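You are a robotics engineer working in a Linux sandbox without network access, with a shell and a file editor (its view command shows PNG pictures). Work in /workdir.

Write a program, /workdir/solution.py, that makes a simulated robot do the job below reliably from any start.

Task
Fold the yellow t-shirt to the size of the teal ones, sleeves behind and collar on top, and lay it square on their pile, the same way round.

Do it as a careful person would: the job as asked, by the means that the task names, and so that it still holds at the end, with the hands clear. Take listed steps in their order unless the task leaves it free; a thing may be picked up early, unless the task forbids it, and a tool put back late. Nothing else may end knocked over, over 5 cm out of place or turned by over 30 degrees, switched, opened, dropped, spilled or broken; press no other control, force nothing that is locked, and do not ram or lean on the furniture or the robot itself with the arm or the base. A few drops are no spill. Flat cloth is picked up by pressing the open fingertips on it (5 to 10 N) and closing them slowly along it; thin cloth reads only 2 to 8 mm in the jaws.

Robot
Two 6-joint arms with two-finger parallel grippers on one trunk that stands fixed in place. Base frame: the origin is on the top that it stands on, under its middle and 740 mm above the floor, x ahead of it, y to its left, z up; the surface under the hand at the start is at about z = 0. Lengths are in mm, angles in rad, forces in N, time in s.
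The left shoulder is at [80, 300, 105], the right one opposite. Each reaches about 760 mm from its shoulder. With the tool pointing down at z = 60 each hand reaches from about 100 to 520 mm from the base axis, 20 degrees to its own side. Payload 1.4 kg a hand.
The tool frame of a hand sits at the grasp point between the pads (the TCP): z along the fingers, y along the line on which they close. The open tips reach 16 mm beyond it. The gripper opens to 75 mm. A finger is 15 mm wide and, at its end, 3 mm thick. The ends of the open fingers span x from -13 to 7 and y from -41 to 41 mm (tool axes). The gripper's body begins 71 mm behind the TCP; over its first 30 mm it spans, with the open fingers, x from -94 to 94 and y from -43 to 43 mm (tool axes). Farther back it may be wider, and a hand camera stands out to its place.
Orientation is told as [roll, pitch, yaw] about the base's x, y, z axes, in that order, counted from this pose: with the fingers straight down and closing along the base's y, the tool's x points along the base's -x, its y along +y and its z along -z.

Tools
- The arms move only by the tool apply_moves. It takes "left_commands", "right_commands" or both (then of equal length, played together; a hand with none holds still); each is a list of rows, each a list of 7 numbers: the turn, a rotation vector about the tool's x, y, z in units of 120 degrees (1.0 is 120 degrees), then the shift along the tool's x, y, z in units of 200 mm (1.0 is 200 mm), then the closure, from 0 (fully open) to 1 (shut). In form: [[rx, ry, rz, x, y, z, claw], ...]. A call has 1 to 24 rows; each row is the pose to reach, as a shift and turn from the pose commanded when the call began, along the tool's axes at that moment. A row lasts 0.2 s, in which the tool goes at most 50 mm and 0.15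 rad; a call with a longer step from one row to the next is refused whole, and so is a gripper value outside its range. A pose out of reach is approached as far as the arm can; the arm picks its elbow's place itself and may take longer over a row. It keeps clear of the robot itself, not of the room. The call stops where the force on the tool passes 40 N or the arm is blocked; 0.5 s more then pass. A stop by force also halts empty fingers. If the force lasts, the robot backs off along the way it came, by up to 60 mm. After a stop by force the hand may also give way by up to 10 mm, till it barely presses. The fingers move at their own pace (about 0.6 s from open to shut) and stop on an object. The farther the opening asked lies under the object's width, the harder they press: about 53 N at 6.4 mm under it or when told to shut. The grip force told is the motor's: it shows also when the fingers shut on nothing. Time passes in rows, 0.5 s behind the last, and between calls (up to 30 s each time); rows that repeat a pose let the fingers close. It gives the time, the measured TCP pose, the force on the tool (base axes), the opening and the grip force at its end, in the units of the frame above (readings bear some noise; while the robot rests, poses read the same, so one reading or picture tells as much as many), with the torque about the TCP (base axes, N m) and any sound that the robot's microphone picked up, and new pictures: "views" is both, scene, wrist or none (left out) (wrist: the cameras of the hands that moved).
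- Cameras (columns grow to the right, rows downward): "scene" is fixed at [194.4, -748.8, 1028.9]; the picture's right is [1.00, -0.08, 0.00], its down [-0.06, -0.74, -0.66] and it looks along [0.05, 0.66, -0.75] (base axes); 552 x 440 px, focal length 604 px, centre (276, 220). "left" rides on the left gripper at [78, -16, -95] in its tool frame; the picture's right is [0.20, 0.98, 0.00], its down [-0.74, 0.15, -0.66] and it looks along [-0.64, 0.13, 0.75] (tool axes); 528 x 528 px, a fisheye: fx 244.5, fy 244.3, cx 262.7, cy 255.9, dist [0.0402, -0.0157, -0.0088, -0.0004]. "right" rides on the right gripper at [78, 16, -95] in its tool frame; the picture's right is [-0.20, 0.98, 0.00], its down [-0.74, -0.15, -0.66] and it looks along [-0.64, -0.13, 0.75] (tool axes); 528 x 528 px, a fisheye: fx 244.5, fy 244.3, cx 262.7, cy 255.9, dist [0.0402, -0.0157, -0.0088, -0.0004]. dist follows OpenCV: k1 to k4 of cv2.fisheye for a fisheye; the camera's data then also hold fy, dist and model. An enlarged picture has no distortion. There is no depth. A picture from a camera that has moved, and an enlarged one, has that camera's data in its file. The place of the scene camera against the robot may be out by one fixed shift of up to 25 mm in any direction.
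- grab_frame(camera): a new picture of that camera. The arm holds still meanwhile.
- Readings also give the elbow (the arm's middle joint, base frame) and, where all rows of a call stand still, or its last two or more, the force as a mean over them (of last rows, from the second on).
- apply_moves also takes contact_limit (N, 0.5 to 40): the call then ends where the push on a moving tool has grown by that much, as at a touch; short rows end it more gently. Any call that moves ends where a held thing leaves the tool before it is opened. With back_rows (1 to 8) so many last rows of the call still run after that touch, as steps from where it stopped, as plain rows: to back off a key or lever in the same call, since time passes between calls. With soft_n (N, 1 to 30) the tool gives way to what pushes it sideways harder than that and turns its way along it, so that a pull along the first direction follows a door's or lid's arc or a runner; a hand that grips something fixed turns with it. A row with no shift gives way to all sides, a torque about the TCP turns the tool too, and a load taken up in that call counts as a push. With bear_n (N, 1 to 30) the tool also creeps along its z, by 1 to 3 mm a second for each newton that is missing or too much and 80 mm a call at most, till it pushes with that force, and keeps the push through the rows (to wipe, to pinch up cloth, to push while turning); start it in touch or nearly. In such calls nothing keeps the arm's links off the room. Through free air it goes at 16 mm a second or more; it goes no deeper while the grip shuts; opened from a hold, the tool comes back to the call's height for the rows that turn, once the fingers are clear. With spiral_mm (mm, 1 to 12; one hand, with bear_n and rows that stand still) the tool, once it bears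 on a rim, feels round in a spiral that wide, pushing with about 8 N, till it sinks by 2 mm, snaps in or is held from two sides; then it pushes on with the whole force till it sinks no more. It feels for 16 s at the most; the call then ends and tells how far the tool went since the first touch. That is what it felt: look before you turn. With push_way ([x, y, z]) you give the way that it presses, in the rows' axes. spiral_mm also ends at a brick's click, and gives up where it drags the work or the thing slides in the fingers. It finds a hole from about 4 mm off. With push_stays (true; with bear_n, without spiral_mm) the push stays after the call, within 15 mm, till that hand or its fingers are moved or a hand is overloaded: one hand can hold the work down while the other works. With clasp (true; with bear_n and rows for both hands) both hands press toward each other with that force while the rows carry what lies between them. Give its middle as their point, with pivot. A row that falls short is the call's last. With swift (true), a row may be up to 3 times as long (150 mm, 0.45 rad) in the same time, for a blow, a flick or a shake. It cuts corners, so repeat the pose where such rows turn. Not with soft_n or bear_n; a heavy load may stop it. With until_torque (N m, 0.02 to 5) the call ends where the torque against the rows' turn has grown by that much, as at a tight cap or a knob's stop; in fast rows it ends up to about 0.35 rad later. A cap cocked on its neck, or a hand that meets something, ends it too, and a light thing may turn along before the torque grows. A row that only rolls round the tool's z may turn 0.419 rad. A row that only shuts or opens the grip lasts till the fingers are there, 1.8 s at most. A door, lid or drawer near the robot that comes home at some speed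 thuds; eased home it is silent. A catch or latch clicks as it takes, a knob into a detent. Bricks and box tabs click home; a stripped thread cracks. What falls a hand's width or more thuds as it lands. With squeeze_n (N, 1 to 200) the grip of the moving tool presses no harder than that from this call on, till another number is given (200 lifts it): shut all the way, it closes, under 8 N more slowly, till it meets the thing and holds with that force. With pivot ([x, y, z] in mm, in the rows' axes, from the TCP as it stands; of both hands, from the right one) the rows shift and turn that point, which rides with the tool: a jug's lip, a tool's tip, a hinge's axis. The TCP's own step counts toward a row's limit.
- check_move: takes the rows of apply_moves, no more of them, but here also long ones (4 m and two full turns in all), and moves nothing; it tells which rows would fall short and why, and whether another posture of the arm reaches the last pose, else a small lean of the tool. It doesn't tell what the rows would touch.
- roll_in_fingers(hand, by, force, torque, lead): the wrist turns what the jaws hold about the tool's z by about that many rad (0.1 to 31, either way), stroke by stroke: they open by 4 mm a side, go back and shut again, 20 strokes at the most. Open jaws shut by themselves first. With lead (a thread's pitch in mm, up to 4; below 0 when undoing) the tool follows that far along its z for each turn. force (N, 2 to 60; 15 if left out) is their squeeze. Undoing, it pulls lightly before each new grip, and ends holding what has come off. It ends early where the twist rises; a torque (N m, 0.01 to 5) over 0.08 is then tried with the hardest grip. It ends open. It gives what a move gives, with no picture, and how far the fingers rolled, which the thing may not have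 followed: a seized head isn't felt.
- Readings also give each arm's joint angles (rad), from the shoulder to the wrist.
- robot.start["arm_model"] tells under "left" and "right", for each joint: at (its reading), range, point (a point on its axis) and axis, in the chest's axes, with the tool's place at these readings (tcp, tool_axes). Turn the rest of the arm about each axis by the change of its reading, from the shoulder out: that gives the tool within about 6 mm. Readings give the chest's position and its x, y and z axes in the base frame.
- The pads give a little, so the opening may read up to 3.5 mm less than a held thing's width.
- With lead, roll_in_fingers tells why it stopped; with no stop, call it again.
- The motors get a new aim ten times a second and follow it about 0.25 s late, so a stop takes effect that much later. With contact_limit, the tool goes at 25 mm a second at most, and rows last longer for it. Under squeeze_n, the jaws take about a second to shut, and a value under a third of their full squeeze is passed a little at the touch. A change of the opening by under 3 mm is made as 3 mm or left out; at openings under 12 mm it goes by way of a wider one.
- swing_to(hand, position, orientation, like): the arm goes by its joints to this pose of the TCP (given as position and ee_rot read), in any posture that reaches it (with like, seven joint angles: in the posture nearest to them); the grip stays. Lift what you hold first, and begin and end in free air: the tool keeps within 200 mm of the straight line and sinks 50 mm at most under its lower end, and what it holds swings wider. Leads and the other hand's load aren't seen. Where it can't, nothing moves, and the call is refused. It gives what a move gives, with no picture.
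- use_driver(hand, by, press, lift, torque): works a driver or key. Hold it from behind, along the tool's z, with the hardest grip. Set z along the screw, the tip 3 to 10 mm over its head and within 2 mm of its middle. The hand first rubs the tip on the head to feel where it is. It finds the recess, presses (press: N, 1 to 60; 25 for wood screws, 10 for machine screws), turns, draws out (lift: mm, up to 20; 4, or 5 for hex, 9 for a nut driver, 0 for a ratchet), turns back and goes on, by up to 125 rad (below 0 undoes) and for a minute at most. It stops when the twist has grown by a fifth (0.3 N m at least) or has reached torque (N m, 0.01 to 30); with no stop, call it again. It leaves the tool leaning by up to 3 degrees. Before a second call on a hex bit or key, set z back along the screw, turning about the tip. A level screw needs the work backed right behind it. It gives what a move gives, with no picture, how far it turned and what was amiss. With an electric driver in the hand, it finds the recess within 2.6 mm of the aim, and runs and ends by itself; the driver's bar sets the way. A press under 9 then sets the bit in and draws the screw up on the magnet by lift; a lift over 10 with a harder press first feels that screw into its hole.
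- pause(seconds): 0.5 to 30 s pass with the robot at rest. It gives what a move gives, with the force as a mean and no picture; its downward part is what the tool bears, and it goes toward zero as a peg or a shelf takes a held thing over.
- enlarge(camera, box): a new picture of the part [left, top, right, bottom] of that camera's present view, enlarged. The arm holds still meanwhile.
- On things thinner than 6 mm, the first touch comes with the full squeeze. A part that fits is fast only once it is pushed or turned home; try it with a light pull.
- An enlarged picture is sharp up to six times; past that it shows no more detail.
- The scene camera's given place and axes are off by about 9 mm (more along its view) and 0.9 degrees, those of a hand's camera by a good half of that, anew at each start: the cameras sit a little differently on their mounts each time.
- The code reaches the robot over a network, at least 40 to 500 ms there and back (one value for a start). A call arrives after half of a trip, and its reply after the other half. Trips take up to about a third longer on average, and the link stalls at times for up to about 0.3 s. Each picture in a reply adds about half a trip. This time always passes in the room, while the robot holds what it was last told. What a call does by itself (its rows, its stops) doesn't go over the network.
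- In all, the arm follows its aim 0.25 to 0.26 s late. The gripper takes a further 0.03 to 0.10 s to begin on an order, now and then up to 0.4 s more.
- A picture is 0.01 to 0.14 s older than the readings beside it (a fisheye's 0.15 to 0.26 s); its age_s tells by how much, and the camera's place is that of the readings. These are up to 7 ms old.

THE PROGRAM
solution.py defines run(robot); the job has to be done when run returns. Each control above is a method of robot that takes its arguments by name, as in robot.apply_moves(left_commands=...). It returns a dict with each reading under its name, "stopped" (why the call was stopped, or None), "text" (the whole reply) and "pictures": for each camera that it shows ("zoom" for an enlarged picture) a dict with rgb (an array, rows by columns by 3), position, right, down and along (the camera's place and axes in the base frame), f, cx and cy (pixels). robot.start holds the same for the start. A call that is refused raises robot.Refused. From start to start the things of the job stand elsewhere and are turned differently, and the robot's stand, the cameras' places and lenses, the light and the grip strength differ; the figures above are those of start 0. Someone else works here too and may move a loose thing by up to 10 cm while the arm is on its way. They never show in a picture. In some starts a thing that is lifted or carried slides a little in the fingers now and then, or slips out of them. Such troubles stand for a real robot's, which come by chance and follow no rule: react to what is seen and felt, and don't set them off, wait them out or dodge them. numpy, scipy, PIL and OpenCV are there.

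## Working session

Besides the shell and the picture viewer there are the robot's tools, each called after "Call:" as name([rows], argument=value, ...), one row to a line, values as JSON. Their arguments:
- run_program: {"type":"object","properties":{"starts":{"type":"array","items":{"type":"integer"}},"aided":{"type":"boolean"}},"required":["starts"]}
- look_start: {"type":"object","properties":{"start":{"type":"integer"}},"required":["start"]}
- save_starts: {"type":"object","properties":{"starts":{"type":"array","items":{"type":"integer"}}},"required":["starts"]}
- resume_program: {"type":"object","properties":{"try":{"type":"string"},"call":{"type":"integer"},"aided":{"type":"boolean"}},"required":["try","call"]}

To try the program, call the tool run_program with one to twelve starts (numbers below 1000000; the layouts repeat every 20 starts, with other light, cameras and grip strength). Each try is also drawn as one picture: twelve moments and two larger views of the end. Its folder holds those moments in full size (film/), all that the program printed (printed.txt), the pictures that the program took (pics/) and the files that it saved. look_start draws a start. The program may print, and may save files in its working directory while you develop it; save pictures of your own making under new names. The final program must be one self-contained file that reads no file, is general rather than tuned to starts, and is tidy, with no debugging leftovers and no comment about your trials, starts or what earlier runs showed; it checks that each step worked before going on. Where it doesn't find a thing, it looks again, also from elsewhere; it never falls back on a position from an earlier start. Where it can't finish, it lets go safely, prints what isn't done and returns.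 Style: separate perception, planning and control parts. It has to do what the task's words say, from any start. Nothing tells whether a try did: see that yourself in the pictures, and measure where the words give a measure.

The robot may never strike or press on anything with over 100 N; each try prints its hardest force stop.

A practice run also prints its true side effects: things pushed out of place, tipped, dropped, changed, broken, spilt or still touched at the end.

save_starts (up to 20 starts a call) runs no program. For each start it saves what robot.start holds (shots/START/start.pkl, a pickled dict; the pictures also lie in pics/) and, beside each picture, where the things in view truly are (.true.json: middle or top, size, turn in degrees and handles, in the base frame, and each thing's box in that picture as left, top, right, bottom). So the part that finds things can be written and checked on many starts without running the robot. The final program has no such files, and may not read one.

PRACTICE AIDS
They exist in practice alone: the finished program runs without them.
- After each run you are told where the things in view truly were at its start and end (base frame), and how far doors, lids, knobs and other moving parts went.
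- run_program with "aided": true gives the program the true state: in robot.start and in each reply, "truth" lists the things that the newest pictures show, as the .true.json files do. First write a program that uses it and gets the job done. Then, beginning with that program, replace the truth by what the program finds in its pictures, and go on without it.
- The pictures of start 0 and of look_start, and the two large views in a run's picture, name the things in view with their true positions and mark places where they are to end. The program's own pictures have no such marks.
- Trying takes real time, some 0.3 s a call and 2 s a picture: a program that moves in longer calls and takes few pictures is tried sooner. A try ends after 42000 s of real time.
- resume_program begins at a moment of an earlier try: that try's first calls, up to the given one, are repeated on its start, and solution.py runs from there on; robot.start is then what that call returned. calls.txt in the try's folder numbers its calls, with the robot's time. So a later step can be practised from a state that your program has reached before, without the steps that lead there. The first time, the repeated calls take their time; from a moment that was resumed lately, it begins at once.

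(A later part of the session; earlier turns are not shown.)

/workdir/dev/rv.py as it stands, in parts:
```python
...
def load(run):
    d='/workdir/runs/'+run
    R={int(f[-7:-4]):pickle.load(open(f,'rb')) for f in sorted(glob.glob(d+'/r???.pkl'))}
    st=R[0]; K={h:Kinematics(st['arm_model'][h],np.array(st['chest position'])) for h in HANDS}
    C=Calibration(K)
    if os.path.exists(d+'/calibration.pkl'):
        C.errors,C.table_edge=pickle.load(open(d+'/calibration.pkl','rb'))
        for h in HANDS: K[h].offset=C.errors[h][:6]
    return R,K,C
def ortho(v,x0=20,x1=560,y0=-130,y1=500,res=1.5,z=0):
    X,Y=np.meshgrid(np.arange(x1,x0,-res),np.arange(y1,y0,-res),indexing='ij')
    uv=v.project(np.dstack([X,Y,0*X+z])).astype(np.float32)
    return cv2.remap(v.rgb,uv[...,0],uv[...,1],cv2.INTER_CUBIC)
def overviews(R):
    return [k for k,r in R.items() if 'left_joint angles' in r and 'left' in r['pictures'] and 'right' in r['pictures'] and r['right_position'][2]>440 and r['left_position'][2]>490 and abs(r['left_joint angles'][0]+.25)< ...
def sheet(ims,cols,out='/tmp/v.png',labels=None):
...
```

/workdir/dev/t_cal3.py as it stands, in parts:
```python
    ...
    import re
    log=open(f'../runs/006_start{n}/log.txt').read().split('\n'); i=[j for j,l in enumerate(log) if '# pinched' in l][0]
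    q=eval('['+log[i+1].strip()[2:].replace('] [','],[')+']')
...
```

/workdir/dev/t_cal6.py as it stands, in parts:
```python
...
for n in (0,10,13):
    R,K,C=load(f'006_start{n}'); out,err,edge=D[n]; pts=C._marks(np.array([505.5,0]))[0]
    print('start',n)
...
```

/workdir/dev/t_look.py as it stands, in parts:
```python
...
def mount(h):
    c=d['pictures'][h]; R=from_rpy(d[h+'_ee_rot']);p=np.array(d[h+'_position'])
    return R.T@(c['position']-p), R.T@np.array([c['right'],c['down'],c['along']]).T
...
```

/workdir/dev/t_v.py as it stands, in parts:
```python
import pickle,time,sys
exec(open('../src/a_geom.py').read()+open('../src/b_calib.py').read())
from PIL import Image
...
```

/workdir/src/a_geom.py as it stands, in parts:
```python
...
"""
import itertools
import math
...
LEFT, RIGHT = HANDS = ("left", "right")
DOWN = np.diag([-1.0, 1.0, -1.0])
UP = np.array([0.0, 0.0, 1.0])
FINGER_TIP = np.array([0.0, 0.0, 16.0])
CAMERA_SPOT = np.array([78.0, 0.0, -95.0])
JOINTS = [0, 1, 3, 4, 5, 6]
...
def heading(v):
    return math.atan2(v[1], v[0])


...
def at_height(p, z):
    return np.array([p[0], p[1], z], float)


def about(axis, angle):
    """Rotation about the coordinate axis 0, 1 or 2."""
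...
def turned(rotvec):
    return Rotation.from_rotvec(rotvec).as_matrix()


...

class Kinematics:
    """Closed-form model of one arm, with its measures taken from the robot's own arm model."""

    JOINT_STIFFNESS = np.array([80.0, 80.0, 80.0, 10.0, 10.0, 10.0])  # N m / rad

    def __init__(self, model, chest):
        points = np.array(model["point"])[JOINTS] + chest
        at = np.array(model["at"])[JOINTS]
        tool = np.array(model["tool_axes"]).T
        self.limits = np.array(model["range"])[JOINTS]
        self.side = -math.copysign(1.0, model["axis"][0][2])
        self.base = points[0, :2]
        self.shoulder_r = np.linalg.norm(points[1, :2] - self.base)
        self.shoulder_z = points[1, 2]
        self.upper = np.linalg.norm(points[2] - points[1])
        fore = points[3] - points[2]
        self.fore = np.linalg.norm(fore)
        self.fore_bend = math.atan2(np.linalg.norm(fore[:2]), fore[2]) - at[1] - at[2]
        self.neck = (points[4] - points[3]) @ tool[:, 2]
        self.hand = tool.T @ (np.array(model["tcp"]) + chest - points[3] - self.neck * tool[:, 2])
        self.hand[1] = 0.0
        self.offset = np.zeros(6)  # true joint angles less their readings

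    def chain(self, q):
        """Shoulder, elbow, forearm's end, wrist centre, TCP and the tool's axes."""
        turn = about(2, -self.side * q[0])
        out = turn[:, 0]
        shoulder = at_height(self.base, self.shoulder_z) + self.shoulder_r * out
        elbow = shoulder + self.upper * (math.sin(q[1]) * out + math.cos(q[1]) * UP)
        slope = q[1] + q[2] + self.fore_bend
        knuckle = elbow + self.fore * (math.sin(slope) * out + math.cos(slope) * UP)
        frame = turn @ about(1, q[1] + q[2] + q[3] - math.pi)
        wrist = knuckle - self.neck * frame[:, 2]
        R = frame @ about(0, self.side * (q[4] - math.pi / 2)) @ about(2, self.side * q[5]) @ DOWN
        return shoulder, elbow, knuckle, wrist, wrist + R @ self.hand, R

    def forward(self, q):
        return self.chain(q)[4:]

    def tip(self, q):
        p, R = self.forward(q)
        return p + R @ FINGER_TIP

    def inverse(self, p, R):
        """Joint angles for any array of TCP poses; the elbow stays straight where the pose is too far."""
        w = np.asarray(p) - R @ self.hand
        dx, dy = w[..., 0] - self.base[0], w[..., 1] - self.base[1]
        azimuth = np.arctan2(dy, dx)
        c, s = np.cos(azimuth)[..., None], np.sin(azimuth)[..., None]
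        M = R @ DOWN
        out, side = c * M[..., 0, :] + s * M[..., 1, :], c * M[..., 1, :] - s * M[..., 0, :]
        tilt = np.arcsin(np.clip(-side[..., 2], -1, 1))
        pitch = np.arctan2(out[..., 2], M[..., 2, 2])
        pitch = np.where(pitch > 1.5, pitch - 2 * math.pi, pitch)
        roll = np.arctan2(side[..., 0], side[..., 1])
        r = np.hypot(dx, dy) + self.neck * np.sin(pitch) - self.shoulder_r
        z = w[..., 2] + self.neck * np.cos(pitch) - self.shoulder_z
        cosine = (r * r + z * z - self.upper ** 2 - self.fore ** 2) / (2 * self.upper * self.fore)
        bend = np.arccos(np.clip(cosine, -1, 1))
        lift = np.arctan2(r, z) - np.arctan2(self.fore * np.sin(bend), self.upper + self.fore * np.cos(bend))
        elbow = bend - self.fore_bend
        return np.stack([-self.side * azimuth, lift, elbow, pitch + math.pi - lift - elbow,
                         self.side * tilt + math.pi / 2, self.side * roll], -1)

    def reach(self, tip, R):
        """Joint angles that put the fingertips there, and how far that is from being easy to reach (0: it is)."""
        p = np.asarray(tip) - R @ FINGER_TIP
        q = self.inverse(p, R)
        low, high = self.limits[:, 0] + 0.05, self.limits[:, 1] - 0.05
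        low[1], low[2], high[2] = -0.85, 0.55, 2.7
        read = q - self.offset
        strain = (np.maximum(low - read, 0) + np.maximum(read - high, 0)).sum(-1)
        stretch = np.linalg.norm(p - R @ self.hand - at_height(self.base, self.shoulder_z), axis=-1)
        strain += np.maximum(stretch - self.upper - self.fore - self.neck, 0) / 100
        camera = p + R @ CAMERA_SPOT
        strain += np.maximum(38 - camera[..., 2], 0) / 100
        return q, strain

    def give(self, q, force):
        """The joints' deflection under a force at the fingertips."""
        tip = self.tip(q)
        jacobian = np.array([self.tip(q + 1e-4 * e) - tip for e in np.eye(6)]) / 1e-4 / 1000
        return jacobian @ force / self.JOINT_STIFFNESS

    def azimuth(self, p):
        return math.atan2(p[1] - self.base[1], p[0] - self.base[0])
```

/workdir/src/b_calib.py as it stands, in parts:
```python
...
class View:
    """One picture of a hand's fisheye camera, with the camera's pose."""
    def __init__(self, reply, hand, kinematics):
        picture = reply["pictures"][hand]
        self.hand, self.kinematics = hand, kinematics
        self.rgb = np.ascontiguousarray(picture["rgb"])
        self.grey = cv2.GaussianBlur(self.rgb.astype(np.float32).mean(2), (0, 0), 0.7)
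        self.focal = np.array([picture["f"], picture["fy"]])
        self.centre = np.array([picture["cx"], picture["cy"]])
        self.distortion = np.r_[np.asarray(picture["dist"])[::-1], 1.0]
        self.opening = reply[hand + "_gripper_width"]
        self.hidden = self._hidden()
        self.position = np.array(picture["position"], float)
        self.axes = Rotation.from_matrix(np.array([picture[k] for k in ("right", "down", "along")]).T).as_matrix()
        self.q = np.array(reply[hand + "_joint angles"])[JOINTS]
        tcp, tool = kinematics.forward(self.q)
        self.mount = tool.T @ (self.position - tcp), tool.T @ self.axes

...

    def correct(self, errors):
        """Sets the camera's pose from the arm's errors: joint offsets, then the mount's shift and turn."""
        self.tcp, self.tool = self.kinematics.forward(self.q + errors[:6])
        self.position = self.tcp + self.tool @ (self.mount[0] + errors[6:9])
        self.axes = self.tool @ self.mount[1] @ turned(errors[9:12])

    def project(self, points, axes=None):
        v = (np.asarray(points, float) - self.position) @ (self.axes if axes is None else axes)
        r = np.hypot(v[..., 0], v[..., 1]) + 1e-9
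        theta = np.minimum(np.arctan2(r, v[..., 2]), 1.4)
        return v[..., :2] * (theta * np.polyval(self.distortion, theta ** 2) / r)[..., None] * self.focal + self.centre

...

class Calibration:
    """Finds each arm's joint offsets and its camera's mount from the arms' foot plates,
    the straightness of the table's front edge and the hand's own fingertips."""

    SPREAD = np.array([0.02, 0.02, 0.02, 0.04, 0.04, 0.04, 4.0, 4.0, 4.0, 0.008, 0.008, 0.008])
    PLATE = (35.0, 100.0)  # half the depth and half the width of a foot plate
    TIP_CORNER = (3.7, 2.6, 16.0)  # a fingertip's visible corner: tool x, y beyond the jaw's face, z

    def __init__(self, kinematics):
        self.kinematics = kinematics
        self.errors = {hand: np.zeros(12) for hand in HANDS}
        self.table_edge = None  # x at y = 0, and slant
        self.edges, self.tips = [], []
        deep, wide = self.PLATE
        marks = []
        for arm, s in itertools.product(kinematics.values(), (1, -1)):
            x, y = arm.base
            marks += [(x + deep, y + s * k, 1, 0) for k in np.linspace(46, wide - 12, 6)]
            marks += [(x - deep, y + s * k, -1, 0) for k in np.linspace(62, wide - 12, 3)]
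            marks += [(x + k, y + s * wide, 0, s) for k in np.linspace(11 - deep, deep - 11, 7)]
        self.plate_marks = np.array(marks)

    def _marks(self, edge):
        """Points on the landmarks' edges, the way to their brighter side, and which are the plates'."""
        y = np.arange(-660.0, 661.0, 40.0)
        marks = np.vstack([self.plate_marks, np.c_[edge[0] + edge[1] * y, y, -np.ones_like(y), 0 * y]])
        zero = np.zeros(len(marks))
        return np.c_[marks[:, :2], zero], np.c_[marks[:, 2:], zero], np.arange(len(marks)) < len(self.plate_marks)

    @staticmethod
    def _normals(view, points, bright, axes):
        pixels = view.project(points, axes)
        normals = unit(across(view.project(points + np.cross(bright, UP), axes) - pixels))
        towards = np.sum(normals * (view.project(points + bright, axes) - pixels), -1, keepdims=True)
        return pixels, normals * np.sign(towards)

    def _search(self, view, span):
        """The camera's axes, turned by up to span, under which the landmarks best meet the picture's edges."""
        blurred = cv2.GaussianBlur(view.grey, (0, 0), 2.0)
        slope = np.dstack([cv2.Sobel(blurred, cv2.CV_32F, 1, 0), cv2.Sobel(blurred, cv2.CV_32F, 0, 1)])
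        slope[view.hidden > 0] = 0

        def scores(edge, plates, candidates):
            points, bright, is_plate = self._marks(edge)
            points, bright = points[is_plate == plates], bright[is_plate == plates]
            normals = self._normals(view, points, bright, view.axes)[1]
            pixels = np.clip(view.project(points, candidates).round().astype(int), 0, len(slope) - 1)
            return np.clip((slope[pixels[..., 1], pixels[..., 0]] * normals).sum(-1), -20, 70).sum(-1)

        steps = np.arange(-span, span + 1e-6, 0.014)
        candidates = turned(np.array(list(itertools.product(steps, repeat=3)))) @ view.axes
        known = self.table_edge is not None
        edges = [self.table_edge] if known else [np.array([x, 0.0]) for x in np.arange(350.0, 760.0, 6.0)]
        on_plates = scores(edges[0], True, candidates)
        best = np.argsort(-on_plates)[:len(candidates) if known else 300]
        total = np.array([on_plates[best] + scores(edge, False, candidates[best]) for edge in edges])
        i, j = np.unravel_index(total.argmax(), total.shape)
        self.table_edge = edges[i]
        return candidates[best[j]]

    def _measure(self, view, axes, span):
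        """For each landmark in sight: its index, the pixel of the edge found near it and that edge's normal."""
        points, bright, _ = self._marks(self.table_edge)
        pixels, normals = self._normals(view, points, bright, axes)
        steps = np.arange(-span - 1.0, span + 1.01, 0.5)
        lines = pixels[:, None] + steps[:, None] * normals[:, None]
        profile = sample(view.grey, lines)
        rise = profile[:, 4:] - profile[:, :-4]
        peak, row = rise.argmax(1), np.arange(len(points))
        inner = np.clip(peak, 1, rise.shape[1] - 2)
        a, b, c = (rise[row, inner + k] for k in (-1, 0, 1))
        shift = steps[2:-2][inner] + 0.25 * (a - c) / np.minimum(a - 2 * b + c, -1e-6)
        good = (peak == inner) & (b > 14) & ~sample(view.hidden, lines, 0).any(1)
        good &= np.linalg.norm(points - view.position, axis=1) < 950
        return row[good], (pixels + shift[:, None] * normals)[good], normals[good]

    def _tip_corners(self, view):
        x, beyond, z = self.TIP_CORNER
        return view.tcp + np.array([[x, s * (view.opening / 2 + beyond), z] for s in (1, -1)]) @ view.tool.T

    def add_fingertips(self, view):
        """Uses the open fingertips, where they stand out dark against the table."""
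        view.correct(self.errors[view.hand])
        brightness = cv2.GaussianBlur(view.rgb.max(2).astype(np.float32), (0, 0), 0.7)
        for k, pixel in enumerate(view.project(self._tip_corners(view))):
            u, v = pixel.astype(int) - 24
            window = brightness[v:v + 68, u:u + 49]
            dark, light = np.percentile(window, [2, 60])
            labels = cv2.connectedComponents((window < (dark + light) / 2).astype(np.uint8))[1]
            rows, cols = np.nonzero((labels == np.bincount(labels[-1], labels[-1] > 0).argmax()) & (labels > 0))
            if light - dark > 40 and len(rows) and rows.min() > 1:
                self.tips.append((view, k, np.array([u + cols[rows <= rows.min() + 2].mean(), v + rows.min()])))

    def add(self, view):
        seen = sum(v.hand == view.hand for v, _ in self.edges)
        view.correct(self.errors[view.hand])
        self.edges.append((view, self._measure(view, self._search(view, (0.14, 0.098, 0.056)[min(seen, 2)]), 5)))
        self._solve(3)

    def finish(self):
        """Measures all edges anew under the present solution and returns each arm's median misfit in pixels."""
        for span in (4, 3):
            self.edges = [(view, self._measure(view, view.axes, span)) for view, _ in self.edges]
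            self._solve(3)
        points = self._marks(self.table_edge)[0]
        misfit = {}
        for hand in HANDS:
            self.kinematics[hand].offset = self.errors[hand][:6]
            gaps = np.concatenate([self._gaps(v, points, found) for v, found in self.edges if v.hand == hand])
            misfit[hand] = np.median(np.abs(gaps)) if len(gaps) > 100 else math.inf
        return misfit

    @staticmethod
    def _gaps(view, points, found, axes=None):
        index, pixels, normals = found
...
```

```bash
cd /workdir; cp -r src src_old1; python3 - <<'E'
s=open('src/a_geom.py').read()
i=s.index('class Kinematics:')
new='''class Kinematics:
    """Closed-form model of one arm, with its measures taken from the robot's own arm model.

    As built it is the model behind the readings; amended with calibrated errors it tells where the arm truly is."""

    JOINT_STIFFNESS = np.array([80.0, 80.0, 80.0, 10.0, 10.0, 10.0])  # N m / rad
    FLEX = np.radians([0.0, -0.18, 0.27, 0.68, 0.18, 0.72])  # unread bending for each N m of the arm's weight
    SLACK = np.radians([0.0, 0.5, -0.58, 0.64, 0.12, 0.0])  # unread play, taken up by that weight
    SHOULDER_SETBACK = 8.8

    def __init__(self, model, chest):
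        points = np.array(model["point"])[JOINTS] + chest
        at = np.array(model["at"])[JOINTS]
        tool = np.array(model["tool_axes"]).T
        self.limits = np.array(model["range"])[JOINTS]
        self.side = -math.copysign(1.0, model["axis"][0][2])
        self.foot, self.tilt = at_height(points[0], 0.0), np.eye(3)
        self.shoulder_r = np.linalg.norm(points[1, :2] - points[0, :2])
        self.shoulder_z = points[1, 2]
        self.upper = np.linalg.norm(points[2] - points[1])
        fore = points[3] - points[2]
        self.fore = np.linalg.norm(fore)
        self.fore_bend = math.atan2(np.linalg.norm(fore[:2]), fore[2]) - at[1] - at[2]
        self.neck = (points[4] - points[3]) @ tool[:, 2]
        self.hand = tool.T @ (np.array(model["tcp"]) + chest - points[3] - self.neck * tool[:, 2])
        self.hand[1] = 0.0
        self.offset = np.zeros(6)  # true joint angles less their readings
        self.nominal = copy.copy(self)

    def amend(self, errors):
        """errors: six joint offsets, the foot's shift, and its tilt about x and y."""
        self.offset = errors[:6]
        self.foot = self.nominal.foot + errors[6:9]
        self.tilt = about(0, errors[9]) @ about(1, errors[10])
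        self.shoulder_r = self.nominal.shoulder_r - self.SHOULDER_SETBACK

    @property
    def base(self):
        return self.foot[:2]

    def chain(self, q):
        """Shoulder, elbow, forearm's end, wrist centre, TCP and the tool's axes."""
        turn = self.tilt @ about(2, -self.side * q[0])
        out, up = turn[:, 0], turn[:, 2]
        shoulder = self.foot + self.shoulder_z * up + self.shoulder_r * out
        elbow = shoulder + self.upper * (math.sin(q[1]) * out + math.cos(q[1]) * up)
        slope = q[1] + q[2] + self.fore_bend
        knuckle = elbow + self.fore * (math.sin(slope) * out + math.cos(slope) * up)
        frame = turn @ about(1, q[1] + q[2] + q[3] - math.pi)
        wrist = knuckle - self.neck * frame[:, 2]
        R = frame @ about(0, self.side * (q[4] - math.pi / 2)) @ about(2, self.side * q[5]) @ DOWN
        return shoulder, elbow, knuckle, wrist, wrist + R @ self.hand, R

    def forward(self, q):
        return self.chain(q)[4:]

    def tip(self, q):
        p, R = self.forward(q)
        return p + R @ FINGER_TIP

    def sag(self, q):
        """How far the arm's own weight turns each joint without its reading showing it."""
        def energy(angles):
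            _, elbow, knuckle, wrist, _, R = self.nominal.chain(angles)
            return 9.81e-3 * (0.95 * elbow + 0.45 * knuckle + 1.2 * wrist + R @ (7.0, 0.0, 56.0))[2]

        level = energy(q)
        torque = np.array([level - energy(q + 1e-4 * e) for e in np.eye(6)]) / 1e-4
        return self.FLEX * torque + self.SLACK * np.tanh(torque / 0.1)

    def true_angles(self, readings):
        return readings + self.offset + self.sag(readings)

    def readings_for(self, q):
        return q - self.offset - self.sag(q - self.offset)

    def inverse(self, p, R):
        """Joint angles for any array of TCP poses; the elbow stays straight where the pose is too far."""
        w = (np.asarray(p) - R @ self.hand - self.foot) @ self.tilt
        azimuth = np.arctan2(w[..., 1], w[..., 0])
        c, s = np.cos(azimuth)[..., None], np.sin(azimuth)[..., None]
        M = self.tilt.T @ R @ DOWN
        out, side = c * M[..., 0, :] + s * M[..., 1, :], c * M[..., 1, :] - s * M[..., 0, :]
        tilt = np.arcsin(np.clip(-side[..., 2], -1, 1))
        pitch = np.arctan2(out[..., 2], M[..., 2, 2])
        pitch = np.where(pitch > 1.5, pitch - 2 * math.pi, pitch)
        roll = np.arctan2(side[..., 0], side[..., 1])
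        r = np.hypot(w[..., 0], w[..., 1]) + self.neck * np.sin(pitch) - self.shoulder_r
        z = w[..., 2] + self.neck * np.cos(pitch) - self.shoulder_z
        cosine = (r * r + z * z - self.upper ** 2 - self.fore ** 2) / (2 * self.upper * self.fore)
        bend = np.arccos(np.clip(cosine, -1, 1))
        lift = np.arctan2(r, z) - np.arctan2(self.fore * np.sin(bend), self.upper + self.fore * np.cos(bend))
        elbow = bend - self.fore_bend
        return np.stack([-self.side * azimuth, lift, elbow, pitch + math.pi - lift - elbow,
                         self.side * tilt + math.pi / 2, self.side * roll], -1)

    def reach(self, tip, R):
        """Joint angles that put the fingertips there, and how far that is from being easy to reach (0: it is)."""
        p = np.asarray(tip) - R @ FINGER_TIP
        q = self.inverse(p, R)
        low, high = self.limits[:, 0] + 0.06, self.limits[:, 1] - 0.06
        low[1], low[2], high[2] = -0.85, 0.55, 2.7
        read = q - self.offset
        strain = (np.maximum(low - read, 0) + np.maximum(read - high, 0)).sum(-1)
        stretch = np.linalg.norm(p - R @ self.hand - self.foot - self.shoulder_z * UP, axis=-1)
        strain += np.maximum(stretch - self.upper - self.fore - self.neck, 0) / 100
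        camera = p + R @ CAMERA_SPOT
        strain += np.maximum(38 - camera[..., 2], 0) / 100
        return q, strain

    def give(self, q, force):
        """The joints' deflection under a force at the fingertips."""
        tip = self.tip(q)
        jacobian = np.array([self.tip(q + 1e-4 * e) - tip for e in np.eye(6)]) / 1e-4 / 1000
        return jacobian @ force / self.JOINT_STIFFNESS

    def azimuth(self, p):
        return heading(np.asarray(p)[:2] - self.base)


'''
s=s[:i]+new
s=s.replace('import itertools','import copy\nimport itertools')
open('src/a_geom.py','w').write(s)

s=open('src/b_calib.py').read()
s=s.replace('''        tcp, tool = kinematics.forward(self.q)
        self.mount''','''        self.sag = kinematics.sag(self.q)
        tcp, tool = kinematics.nominal.forward(self.q)
        self.mount''')
s=s.replace('''    def correct(self, errors):
        """Sets the camera's pose from the arm's errors: joint offsets, then the mount's shift and turn."""
        self.tcp, self.tool = self.kinematics.forward(self.q + errors[:6])
        self.position = self.tcp + self.tool @ (self.mount[0] + errors[6:9])
        self.axes = self.tool @ self.mount[1] @ turned(errors[9:12])
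''','''    def correct(self, mount_error):
        """Sets the camera's pose from the amended arm model and the shift and turn of its mount."""
        self.tcp, self.tool = self.kinematics.forward(self.q + self.kinematics.offset + self.sag)
        self.position = self.tcp + self.tool @ (self.mount[0] + mount_error[:3])
        self.axes = self.tool @ self.mount[1] @ turned(mount_error[3:])
''')
i=s.index('class Calibration:'); j=s.index('    def _marks(self, edge):')
s=s[:i]+'''class Calibration:
    """Finds each arm's errors and its camera's mount from the arms' foot plates,
    the straightness of the table's front edge and the hand's own fingertips."""

    # For each arm: joint offsets, the foot's shift and tilt, the camera mount's shift and turn.
    USUAL = np.r_[np.radians([0.0, 2.35, -1.28, -0.95, 0.0, 0.0]), 4.0, 0.0, 1.0, 0.0, -0.017, np.zeros(6)]
    SPREAD = np.r_[np.radians([0.6, 0.6, 0.5, 2.5, 1.5, 1.8]), 10.0, 2.0, 2.0, 0.004, 0.008,
                   5.0, 4.0, 5.0, 0.007, 0.007, 0.007]
    WOBBLE = np.array([0.5, 0.5, 0.5, 0.0015, 0.0015, 0.0015])  # of a camera's pose from one posture to the next
    PIXEL_NOISE = 0.25
    PLATE = (35.0, 100.0)  # half the depth and half the width of a foot plate
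    TIP_CORNER = (3.7, 2.6, 16.0)  # a fingertip's visible corner: tool x, y beyond the jaw's face, z

    def __init__(self, kinematics):
        self.kinematics = kinematics
        self.table_edge = None  # x at y = 0, and slant
        self.edges, self.tips = {}, []
        self._adopt({hand: self.USUAL for hand in HANDS})
        deep, wide = self.PLATE
        marks = []
        for arm, s in itertools.product(kinematics.values(), (1, -1)):
            x, y = arm.nominal.base
            marks += [(x + deep, y + s * k, 1, 0) for k in np.linspace(46, wide - 12, 6)]
            marks += [(x - deep, y + s * k, -1, 0) for k in np.linspace(62, wide - 12, 3)]
            marks += [(x + k, y + s * wide, 0, s) for k in np.linspace(11 - deep, deep - 11, 7)]
        self.plate_marks = np.array(marks)

    def _adopt(self, errors):
        self.errors = errors
        for hand in HANDS:
            self.kinematics[hand].amend(errors[hand][:11])

    def _place(self, view):
        view.correct(self.errors[view.hand][11:])

'''+s[j:]
i=s.index('    def add(self, view):')
s=s.replace('''        view.correct(self.errors[view.hand])
        brightness''','''        self._place(view)
        brightness''')
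i=s.index('    def add(self, view):')
s=s[:i]+'''    @staticmethod
    def _gaps(view, points, found):
        index, pixels, normals = found
        return np.sum((view.project(points[index]) - pixels) * normals, 1)

    def _align(self, view, spans, freedom):
        """Moves the camera alone till the landmarks fit.

        Returns the edges that fit then, and weights for their gaps that allow for the camera's wobble."""
        points, position, axes = self._marks(self.table_edge)[0], view.position, view.axes

        def gaps(x):
            move = x * self.WOBBLE
            view.position, view.axes = position + move[:3], turned(move[3:]) @ axes
            return self._gaps(view, points, found)

        def residuals(x):
            return np.r_[x / freedom, softened(gaps(x), max(span / 4, 1))]

        x = np.zeros(6)
        for span in spans:
            found = self._measure(view, view.axes, span)
            x = least_squares(residuals, x, max_nfev=6).x
            misfit = gaps(x)
        found = [part[np.abs(misfit) < 0.7] for part in found]
        wobble = np.array([gaps(x + e) for e in np.eye(6)]) - gaps(x)
        noise = wobble.T @ wobble + self.PIXEL_NOISE ** 2 * np.eye(wobble.shape[1])
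        return found, np.linalg.inv(np.linalg.cholesky(noise))

    def _solve(self):
        scale = np.r_[self.SPREAD, self.SPREAD, 100.0, 0.002]
        prior = np.r_[self.USUAL, self.USUAL, self.table_edge[0], 0.0]

        def residuals(x):
            values = prior + x * scale
            self._adopt(dict(zip(HANDS, values[:-2].reshape(2, -1))))
            self.table_edge = values[-2:]
            points = self._marks(self.table_edge)[0]
            for view in {*self.edges, *(tip[0] for tip in self.tips)}:
                self._place(view)
            gaps = [weights @ self._gaps(view, points, found) for view, (found, weights) in self.edges.items()]
            gaps += [view.project(self._tip_corners(view)[k]) - pixel for view, k, pixel in self.tips]
            return np.r_[x, softened(np.concatenate(gaps), 2.0)]

        start = (np.r_[self.errors[LEFT], self.errors[RIGHT], self.table_edge] - prior) / scale
        residuals(least_squares(residuals, start, max_nfev=5).x)

    def solve(self, wide_views, other_views):
        """Returns the share of the views that agree with the solution. The wide views need no good first guess."""
        for k, view in enumerate(wide_views):
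            self._place(view)
            found = self._measure(view, self._search(view, 0.14 if k < 2 else 0.098), 5)
            self.edges[view] = found, np.eye(len(found[0]))
            self._solve()
        for view in wide_views + other_views:
            fits = []
            for search in (False, True):
                self._place(view)
                if search:
                    view.axes = self._search(view, 0.056)
                fits.append(self._align(view, (12, 8, 5, 3), 30))
            self.edges[view] = max(fits, key=lambda fit: len(fit[1]))
        self._solve()
        for view in self.edges:
            self.edges[view] = self._align(view, (5, 3), 10)
        self._solve()
        points = self._marks(self.table_edge)[0]
        return np.mean([len(found[0]) > 10 and np.median(np.abs(self._gaps(view, points, found))) < 1.2
                        for view, (found, _) in self.edges.items()])

    def view(self, reply, hand):
        """A calibrated view, trimmed on the landmarks that it shows."""
        view = View(reply, hand, self.kinematics[hand])
        self._place(view)
        self._align(view, (4, 3), 0.5)
        return view

'''
s=s.replace('''class Calibration:''','''def softened(gaps, scale):
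    """Residuals whose squares grow only linearly beyond the scale, so that outliers count less."""
    return gaps / (1 + (gaps / scale) ** 2) ** 0.25


class Calibration:''')
open('src/b_calib.py','w').write(s)
E
cd dev; python3 - <<'E'
s=open('rv.py').read()
s=s.replace("""    if os.path.exists(d+'/calibration.pkl'):
        C.errors,C.table_edge=pickle.load(open(d+'/calibration.pkl','rb'))
        for h in HANDS: K[h].offset=C.errors[h][:6]
""","""    for f in ('/cal2.pkl','/calibration.pkl'):
        if os.path.exists(d+f):
            e,edge=pickle.load(open(d+f,'rb'))
            if len(e[LEFT])==17: C._adopt(e); C.table_edge=edge; break
""")
open('rv.py','w').write(s)
E
cat > t_cal9.py <<'E'
from rv import *
import time,re
WIDE=((3,LEFT),(3,RIGHT),(8,LEFT),(12,RIGHT)); OTHER=((4,LEFT),(4,RIGHT),(5,LEFT),(6,LEFT),(7,LEFT),(9,RIGHT),(10,RIGHT),(11,RIGHT))
E=[]
for n in (0,2,5,8,9,10,1,3,4,13,15,17):
    R,K,_=load(f'006_start{n}'); t=time.process_time()
    C=Calibration(K)
    for h in HANDS: C.add_fingertips(View(R[0],h,K[h]))
    m=C.solve(*[[View(R[i],h,K[h]) for i,h in L] for L in (WIDE,OTHER)]); pts=C._marks(C.table_edge)[0]
    print(n,f'{time.process_time()-t:.1f}s',m,C.table_edge*[1,1000],len(C.tips),[len(f[0]) for f,w in C.edges.values()],np.array([np.median(np.abs(C._gaps(v,pts,f))) for v,(f,w) in C.edges.items()]).round(1))
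    pickle.dump((C.errors,C.table_edge),open(f'../runs/006_start{n}/cal2.pkl','wb')); E+=list(C.errors.values())
    log=open(f'../runs/006_start{n}/log.txt').read().split('\n'); i=[j for j,l in enumerate(log) if '# pinched' in l][0]
    q=eval('['+log[i+1].strip()[2:].replace('] [','],[')+']')
    print('    tips',[K[h].tip(K[h].true_angles(np.array(q[j]))).round(1) for h,j in((LEFT,1),(RIGHT,3))], np.array([v.project(C._tip_corners(v)[k])-p for v,k,p in C.tips]).ravel().round(1))
E=np.array(E); u=np.where(C.SPREAD<1,57.3,1); print((E.mean(0)*u),'\n',E.std(0)*u)
E
python3 t_cal9.py
```

```text
0 2.4s 1.0 [510.39  -0.07] 4 [45, 46, 27, 35, 38, 39, 45, 40, 54, 53, 40, 56] [0.3 0.3 0.3 0.3 0.1 0.1 0.3 0.5 0.5 0.2 0.2 0.4]
    tips [array([369.3, 259.9,   3.3]), array([188.7, 147.6,   4.9])] [-0.3  0.  -2.   1.2  0.5  1.3 -0.8  1.1]
2 2.1s 1.0 [510.06   0.85] 4 [46, 38, 29, 32, 39, 33, 51, 41, 57, 52, 32, 52] [0.1 0.4 0.1 0.2 0.1 0.4 0.3 0.4 0.4 0.2 0.5 0.8]
    tips [array([363.8, 259.1,   2.4]), array([172.7, 159.9,   5. ])] [ 0.2  2.1 -0.5  1.1  0.8  2.8  0.4  1.5]
5 2.0s 1.0 [510.92  -0.11] 4 [43, 42, 32, 36, 39, 41, 52, 33, 56, 53, 41, 54] [0.2 0.5 0.1 0.4 0.1 0.2 0.4 0.4 0.3 0.2 0.4 0.7]
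    tips [array([367.2, 266.5,   1.4]), array([178.7, 149.6,   5.6])] [ 0.5  0.2 -1.2  0.2  0.2  2.  -1.3  1.2]
8 2.3s 1.0 [510.66   0.49] 4 [45, 42, 32, 31, 39, 36, 55, 41, 55, 51, 32, 52] [0.2 0.5 0.4 0.3 0.1 0.2 0.3 0.4 0.3 0.1 0.3 0.5]
    tips [array([356.7, 262. ,   4.1]), array([171.5, 157.8,   5.6])] [-1.2  0.3 -2.9  0.8  0.2  1.1  0.   1.6]
9 2.6s 1.0 [510.62   0.28] 4 [47, 45, 28, 35, 40, 41, 50, 41, 55, 51, 41, 54] [0.1 0.3 0.4 0.2 0.2 0.2 0.4 0.2 0.4 0.3 0.3 0.5]
    tips [array([366.2, 260.8,   1.9]), array([187.6, 149.7,   6.8])] [ 0.2  0.9 -1.1  0.5  0.5  1.4 -0.2  1. ]
10 2.4s 1.0 [510.26  -0.31] 4 [42, 43, 35, 38, 40, 42, 47, 42, 55, 46, 42, 56] [0.3 0.2 0.6 0.2 0.4 0.2 0.4 0.6 0.6 0.3 0.3 0.3]
    tips [array([373.3, 260.9,   6.4]), array([198.2, 147. ,   8.1])] [-0.5  1.2 -1.5  1.5  1.5  0.9 -0.7  1. ]
1 2.4s 1.0 [510.54   1.14] 3 [41, 45, 29, 33, 33, 36, 51, 32, 54, 49, 32, 55] [0.1 0.3 0.2 0.2 0.1 0.2 0.4 0.1 0.3 0.4 0.2 0.5]
    tips [array([358.9, 265.3,   1. ]), array([180.6, 154.9,   5.2])] [-0.2  1.  -0.7  1.  -0.2  0.8]
3 2.4s 1.0 [510.39  -0.38] 4 [43, 44, 33, 32, 37, 36, 50, 35, 55, 54, 40, 53] [0.1 0.2 0.3 0.2 0.2 0.2 0.5 0.4 0.6 0.2 0.3 0.4]
    tips [array([357.6, 268.1,   1.4]), array([180.5, 153.1,   5.7])] [-0.4  1.8 -0.6  0.6 -0.1 -0.  -1.1  1.4]
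4 3.0s 1.0 [510.69   0.18] 4 [47, 43, 32, 34, 40, 40, 52, 41, 56, 54, 35, 54] [0.5 0.3 0.3 0.2 0.1 0.4 0.3 0.3 0.4 0.2 0.3 0.2]
    tips [array([379. , 264.3,  -0.5]), array([176.5, 153. ,   5. ])] [-0.4  1.  -1.4  1.  -0.1  1.  -1.3  0.8]
13 2.9s 1.0 [510.72   0.5 ] 4 [42, 48, 33, 33, 42, 41, 51, 39, 56, 50, 41, 55] [0.3 0.2 0.3 0.3 0.2 0.3 0.4 0.4 0.4 0.4 0.4 0.5]
    tips [array([366.6, 264.8,   2.3]), array([189.1, 151.3,   7.6])] [ 0.5  1.9  0.   1.2  0.3  0.6 -1.1  0.9]
15 2.0s 1.0 [510.39   0.03] 4 [41, 46, 32, 30, 36, 38, 50, 37, 54, 50, 41, 56] [0.2 0.4 0.1 0.3 0.2 0.1 0.4 0.3 0.3 0.2 0.2 0.5]
    tips [array([365.4, 268.3,   2.3]), array([179.2, 149.6,   4.3])] [-0.7  1.6 -1.1  0.7  0.   1.3 -1.5  0.9]
17 2.3s 1.0 [510.42  -0.23] 4 [49, 46, 32, 31, 39, 40, 50, 41, 53, 49, 41, 51] [0.3 0.3 0.2 0.2 0.3 0.4 0.3 0.3 0.5 0.2 0.3 0.4]
    tips [array([364.2, 260.3,   3.7]), array([188.6, 152.1,   7.7])] [ 0.5  0.3 -1.3  0.3  2.1  1.6  0.3  0.7]
[-0.04  2.33 -1.25 -0.95 -0.25  0.03  4.85 -0.58  1.3   0.03 -1.07 -0.7   1.37  0.81 -0.02  0.07 -0.08] 
 [0.33 0.29 0.29 2.32 1.14 1.56 9.59 1.43 1.58 0.16 0.33 5.66 2.77 5.13 0.34 0.23 0.23]
```

```bash
cd /workdir/runs; grep -h -i "out of reach" 006_start*/log.txt | cut -c1-520 | head -12; python3 - <<'E'
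import pickle,glob
for f in sorted(glob.glob('/workdir/runs/006_start0/r0*.pkl')):
    r=pickle.load(open(f,'rb'))
    if 'out of reach' in r['text']: print(f, r['text'][:600]); print(r.keys())
E
```

```text
21 apply_moves rows 11 t=73.0 real 10/1053 | l [401.6, -42.4, 149.0] F[-11.3, 10.4, -7.4] w50.4 g0.0 | r [129.8, 5.5, 119.1] F[0.5, 1.4, 2.2] w49.6 g0.1   left hand out of reach, approached as far as the arm can: row 8 (row 8: the arm would meet the other arm; short by 18.0 mm and 0.035 rad)
23 apply_moves rows 23 t=79.0 real 8/1069 | l [415.4, 66.8, 205.2] F[0.8, -0.8, -0.6] w0.0 g40.7 | r [136.1, 27.7, 199.6] F[4.4, 6.8, 5.2] w0.0 g40.9   right hand out of reach, approached as far as the arm can: row 6 (row 6: joint 4 at its end (1 is at the shoulder); short by 22.0 mm and 0.052 rad)
24 apply_moves rows 13 t=80.9 real 4/1074 | l [411.3, 91.8, 219.2] F[5.8, -3.4, 4.8] w0.0 g40.7 | r [138.3, 32.3, 204.5] F[-2.7, -6.2, -4.1] w0.0 g40.4   right hand out of reach, approached as far as the arm can: row 1 (row 1: joint 4 at its end (1 is at the shoulder); short by 31.0 mm and 0.087 rad)
25 apply_moves rows 12 t=82.3 real 5/1079 | l [426.4, 65.8, 196.4] F[-12.7, 6.7, -10.3] w0.0 g40.5 | r [112.9, 12.3, 150.3] F[3.2, 7.8, 4.4] w0.0 g41.2   left hand out of reach, approached as far as the arm can: row 2 (row 2: joint 4 at its end (1 is at the shoulder); short by 16.0 mm and 0.052 rad)
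26 apply_moves rows 20 t=84.8 real 8/1087 | l [427.2, 66.2, 197.3] F[1.5, -0.6, -0.7] w30.0 g0.1 | r [117.4, 5.5, 157.4] F[-1.3, -2.0, -2.5] w30.0 g0.1   left hand out of reach, approached as far as the arm can: row 4 (row 4: joint 4 at its end (1 is at the shoulder); short by 8.0 mm and 0.0 rad)
21 apply_moves rows 11 t=58.5 real 10/1019 | l [400.5, -1.8, 143.7] F[-11.0, 8.9, -7.3] w50.2 g0.0 | r [125.2, 18.2, 113.4] F[-1.4, -1.9, 1.0] w50.2 g0.1   left hand out of reach, approached as far as the arm can: row 8 (row 8: the arm would meet the other arm; short by 36.0 mm and 0.087 rad)
23 apply_moves rows 23 t=63.8 real 13/1062 | l [410.1, 96.6, 211.4] F[-3.4, -0.4, -2.6] w0.0 g42.5 | r [132.6, 26.0, 185.9] F[-2.0, -3.9, -3.8] w0.0 g43.0   right hand out of reach, approached as far as the arm can: row 6 (row 6: joint 4 at its end (1 is at the shoulder); short by 30.0 mm and 0.087 rad)
24 apply_moves rows 23 t=65.6 real 8/1070 | l [421.3, 13.9, 105.1] F[-5.6, 5.5, -3.6] w0.0 g42.9 | r [56.4, -45.0, 101.2] F[1.5, -5.1, -0.5] w0.0 g43.1   right hand out of reach, approached as far as the arm can: row 4 (row 4: the arm would meet the robot's body; short by 10.0 mm and 0.017 rad)
25 apply_moves rows 19 t=68.1 real 10/1079 | l [412.5, 20.9, 154.4] F[1.1, -1.4, 0.3] w30.1 g0.1 | r [61.3, -33.8, 158.3] F[-0.3, -3.3, -3.3] w30.1 g0.0   left hand out of reach, approached as far as the arm can: row 6 (row 6: joint 4 at its end (1 is at the shoulder); short by 7.0 mm and 0.0 rad)
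19 apply_moves rows 11 t=54.8 real 10/846 | l [460.5, -43.5, 128.6] F[9.0, -6.4, 5.3] w36.0 g0.0 | r [151.5, -6.4, 112.4] F[-0.5, 0.3, 2.6] w36.2 g0.0   left hand out of reach, approached as far as the arm can: row 8 (row 8: the arm would meet the other arm; short by 13.0 mm and 0.035 rad)
21 apply_moves rows 24 t=60.0 real 10/866 | l [478.1, 69.3, 170.5] F[7.8, -3.7, 2.5] w0.0 g42.4 | r [158.9, 13.2, 186.7] F[-1.3, -3.9, -2.7] w0.0 g45.1   right hand out of reach, approached as far as the arm can: row 6 (row 6: joint 4 at its end (1 is at the shoulder); short by 32.0 mm and 0.087 rad)
22 apply_moves rows 24 t=61.8 real 9/875 | l [490.6, -20.0, 127.7] F[-6.1, 4.0, -2.4] w0.0 g42.9 | r [93.5, -53.1, 112.8] F[3.3, 5.0, 1.7] w0.0 g45.4   left hand out of reach, approached as far as the arm can: row 3 (row 3: the arm can't take that pose from this posture; short by 19.0 mm and 0.017 rad)
/workdir/runs/006_start0/r021.pkl time: 73.0
left_position: [401.6, -42.4, 149.0]
left_ee_rot: [-0.182, -0.293, -0.059]
left_contact_force: [-11.3, 10.4, -7.4]
left_moment: [-0.11, -0.09, 0.08]
left_gripper_width: 50.4
left_grip_force: 0.0
left_joint angles: [0.745, 0.749, 0.0, 0.698, 1.353, 1.611, 0.653]
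left_elbow: [207.1, 163.9, 297.9]
left hand out of reach, approached as far as the arm can: row 8 (row 8: the arm would meet the other arm; short by 18.0 mm and 0.035 rad)
right_position: [129.8, 5.5, 119.1]
right_ee_rot: [0.084, -0.028, -0.089]
right_contact_force: [0.5, 1.4, 2.2]
right_moment: [-0.07, 0.08, 0.03]
right_grip
dict_keys(['stopped', 'text', 'time', 'left_position', 'left_ee_rot', 'left_contact_force', 'left_moment', 'left_gripper_width', 'left_grip_force', 'left_joint angles', 'left_elbow', 'left hand out of reach, approached as far as the arm can', 'right_position', 'right_ee_rot', 'right_contact_force', 'right_moment', 'right_gripper_width', 'right_grip_force', 'right_joint angles', 'right_elbow', "left joints allow a turn about the tool's z of", "right joints allow a turn about the tool's z of", 'chest position', 'chest axes', 'truth', 'pictures'])
/workdir/runs/006_start0/r023.pkl time: 79.0
left_position: [415.4, 66.8, 205.2]
left_ee_rot: [-0.257, -0.215, 0.159]
left_contact_force: [0.8, -0.8, -0.6]
left_moment: [0.06, -0.12, 0.07]
left_gripper_width: 0.0
left_grip_force: 40.7
left_joint angles: [0.489, 0.532, 0.0, 0.829, 1.456, 1.492, 0.632]
left_elbow: [196.0, 227.9, 332.9]
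right_position: [136.1, 27.7, 199.6]
right_ee_rot: [0.106, -0.059, 0.091]
right_contact_force: [4.4, 6.8, 5.2]
right_moment: [-0.08, 0.1, 0.09]
right_gripper_width: 0.0
right_grip_force: 40.9
right_joint angles: [1.229, 0.244, 0.0, 1.246, 1.529, 1.58, 1.133]
right_elbow: [88.0, -221.2, 360.9]
righ
dict_keys(['stopped', 'text', 'time', 'left_position', 'left_ee_rot', 'left_contact_force', 'left_moment', 'left_gripper_width', 'left_grip_force', 'left_joint angles', 'left_elbow', 'right_position', 'right_ee_rot', 'right_contact_force', 'right_moment', 'right_gripper_width', 'right_grip_force', 'right_joint angles', 'right_elbow', 'right hand out of reach, approached as far as the arm can', "left joints allow a turn about the tool's z of", "right joints allow a turn about the tool's z of", 'chest position', 'chest axes', 'truth', 'pictures'])
/workdir/runs/006_start0/r025.pkl time: 82.3
left_position: [426.4, 65.8, 196.4]
left_ee_rot: [-0.19, -0.248, 0.148]
left_contact_force: [-12.7, 6.7, -10.3]
left_moment: [-0.21, -0.4, -0.05]
left_gripper_width: 0.0
left_grip_force: 40.5
left_joint angles: [0.508, 0.597, 0.0, 0.754, 1.48, 1.567, 0.632]
left_elbow: [207.1, 217.9, 322.9]
left hand out of reach, approached as far as the arm can: row 2 (row 2: joint 4 at its end (1 is at the shoulder); short by 16.0 mm and 0.052 rad)
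right_position: [112.9, 12.3, 150.3]
right_ee_rot: [0.142, 0.04, 0.152]
right_contact_force: [3.2, 7.8, 4.4]
right_moment: [-0.09, -0.01, 0.04]
right_
dict_keys(['stopped', 'text', 'time', 'left_position', 'left_ee_rot', 'left_contact_force', 'left_moment', 'left_gripper_width', 'left_grip_force', 'left_joint angles', 'left_elbow', 'left hand out of reach, approached as far as the arm can', 'right_position', 'right_ee_rot', 'right_contact_force', 'right_moment', 'right_gripper_width', 'right_grip_force', 'right_joint angles', 'right_elbow', "left joints allow a turn about the tool's z of", "right joints allow a turn about the tool's z of", 'chest position', 'chest axes', 'truth', 'pictures'])
/workdir/runs/006_start0/r026.pkl time: 84.8
left_position: [427.2, 66.2, 197.3]
left_ee_rot: [-0.192, -0.253, 0.15]
left_contact_force: [1.5, -0.6, -0.7]
left_moment: [-0.23, -0.37, 0.0]
left_gripper_width: 30.0
left_grip_force: 0.1
left_joint angles: [0.506, 0.595, 0.0, 0.75, 1.48, 1.569, 0.632]
left_elbow: [206.9, 218.2, 324.2]
left hand out of reach, approached as far as the arm can: row 4 (row 4: joint 4 at its end (1 is at the shoulder); short by 8.0 mm and 0.0 rad)
right_position: [117.4, 5.5, 157.4]
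right_ee_rot: [0.124, 0.044, 0.154]
right_contact_force: [-1.3, -2.0, -2.5]
right_moment: [0.08, 0.03, -0.04]
right_gripp
dict_keys(['stopped', 'text', 'time', 'left_position', 'left_ee_rot', 'left_contact_force', 'left_moment', 'left_gripper_width', 'left_grip_force', 'left_joint angles', 'left_elbow', 'left hand out of reach, approached as far as the arm can', 'right_position', 'right_ee_rot', 'right_contact_force', 'right_moment', 'right_gripper_width', 'right_grip_force', 'right_joint angles', 'right_elbow', "left joints allow a turn about the tool's z of", "right joints allow a turn about the tool's z of", 'chest position', 'chest axes', 'truth', 'pictures'])
```

```bash
cd /workdir/dev; which gcc cc g++ clang tcc 2>/dev/null; python3 - <<'E'
from rv import *
ims=[];L=[]
for n in (8,2,3,13):
    R,K,C=load(f'006_start{n}'); o=overviews(R); print(n,o,list(R))
    ims.append(ortho(C.view(R[o[1]],RIGHT),x0=60,x1=540,y0=-80,y1=480,res=0.8)); L.append(n)
sheet(ims,2,labels=L)
E
```

```text
8 [13, 18, 24] [0, 3, 4, 5, 6, 7, 8, 9, 10, 11, 12, 13, 14, 16, 17, 18, 19, 21, 23, 24]
2 [13, 18, 24] [0, 3, 4, 5, 6, 7, 8, 9, 10, 11, 12, 13, 14, 16, 17, 18, 19, 21, 23, 24]
3 [13, 18, 23] [0, 3, 4, 5, 6, 7, 8, 9, 10, 11, 12, 13, 14, 16, 17, 18, 19, 21, 22, 23]
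13 [13, 18, 23] [0, 3, 4, 5, 6, 7, 8, 9, 10, 11, 12, 13, 14, 16, 17, 18, 19, 21, 22, 23]
```

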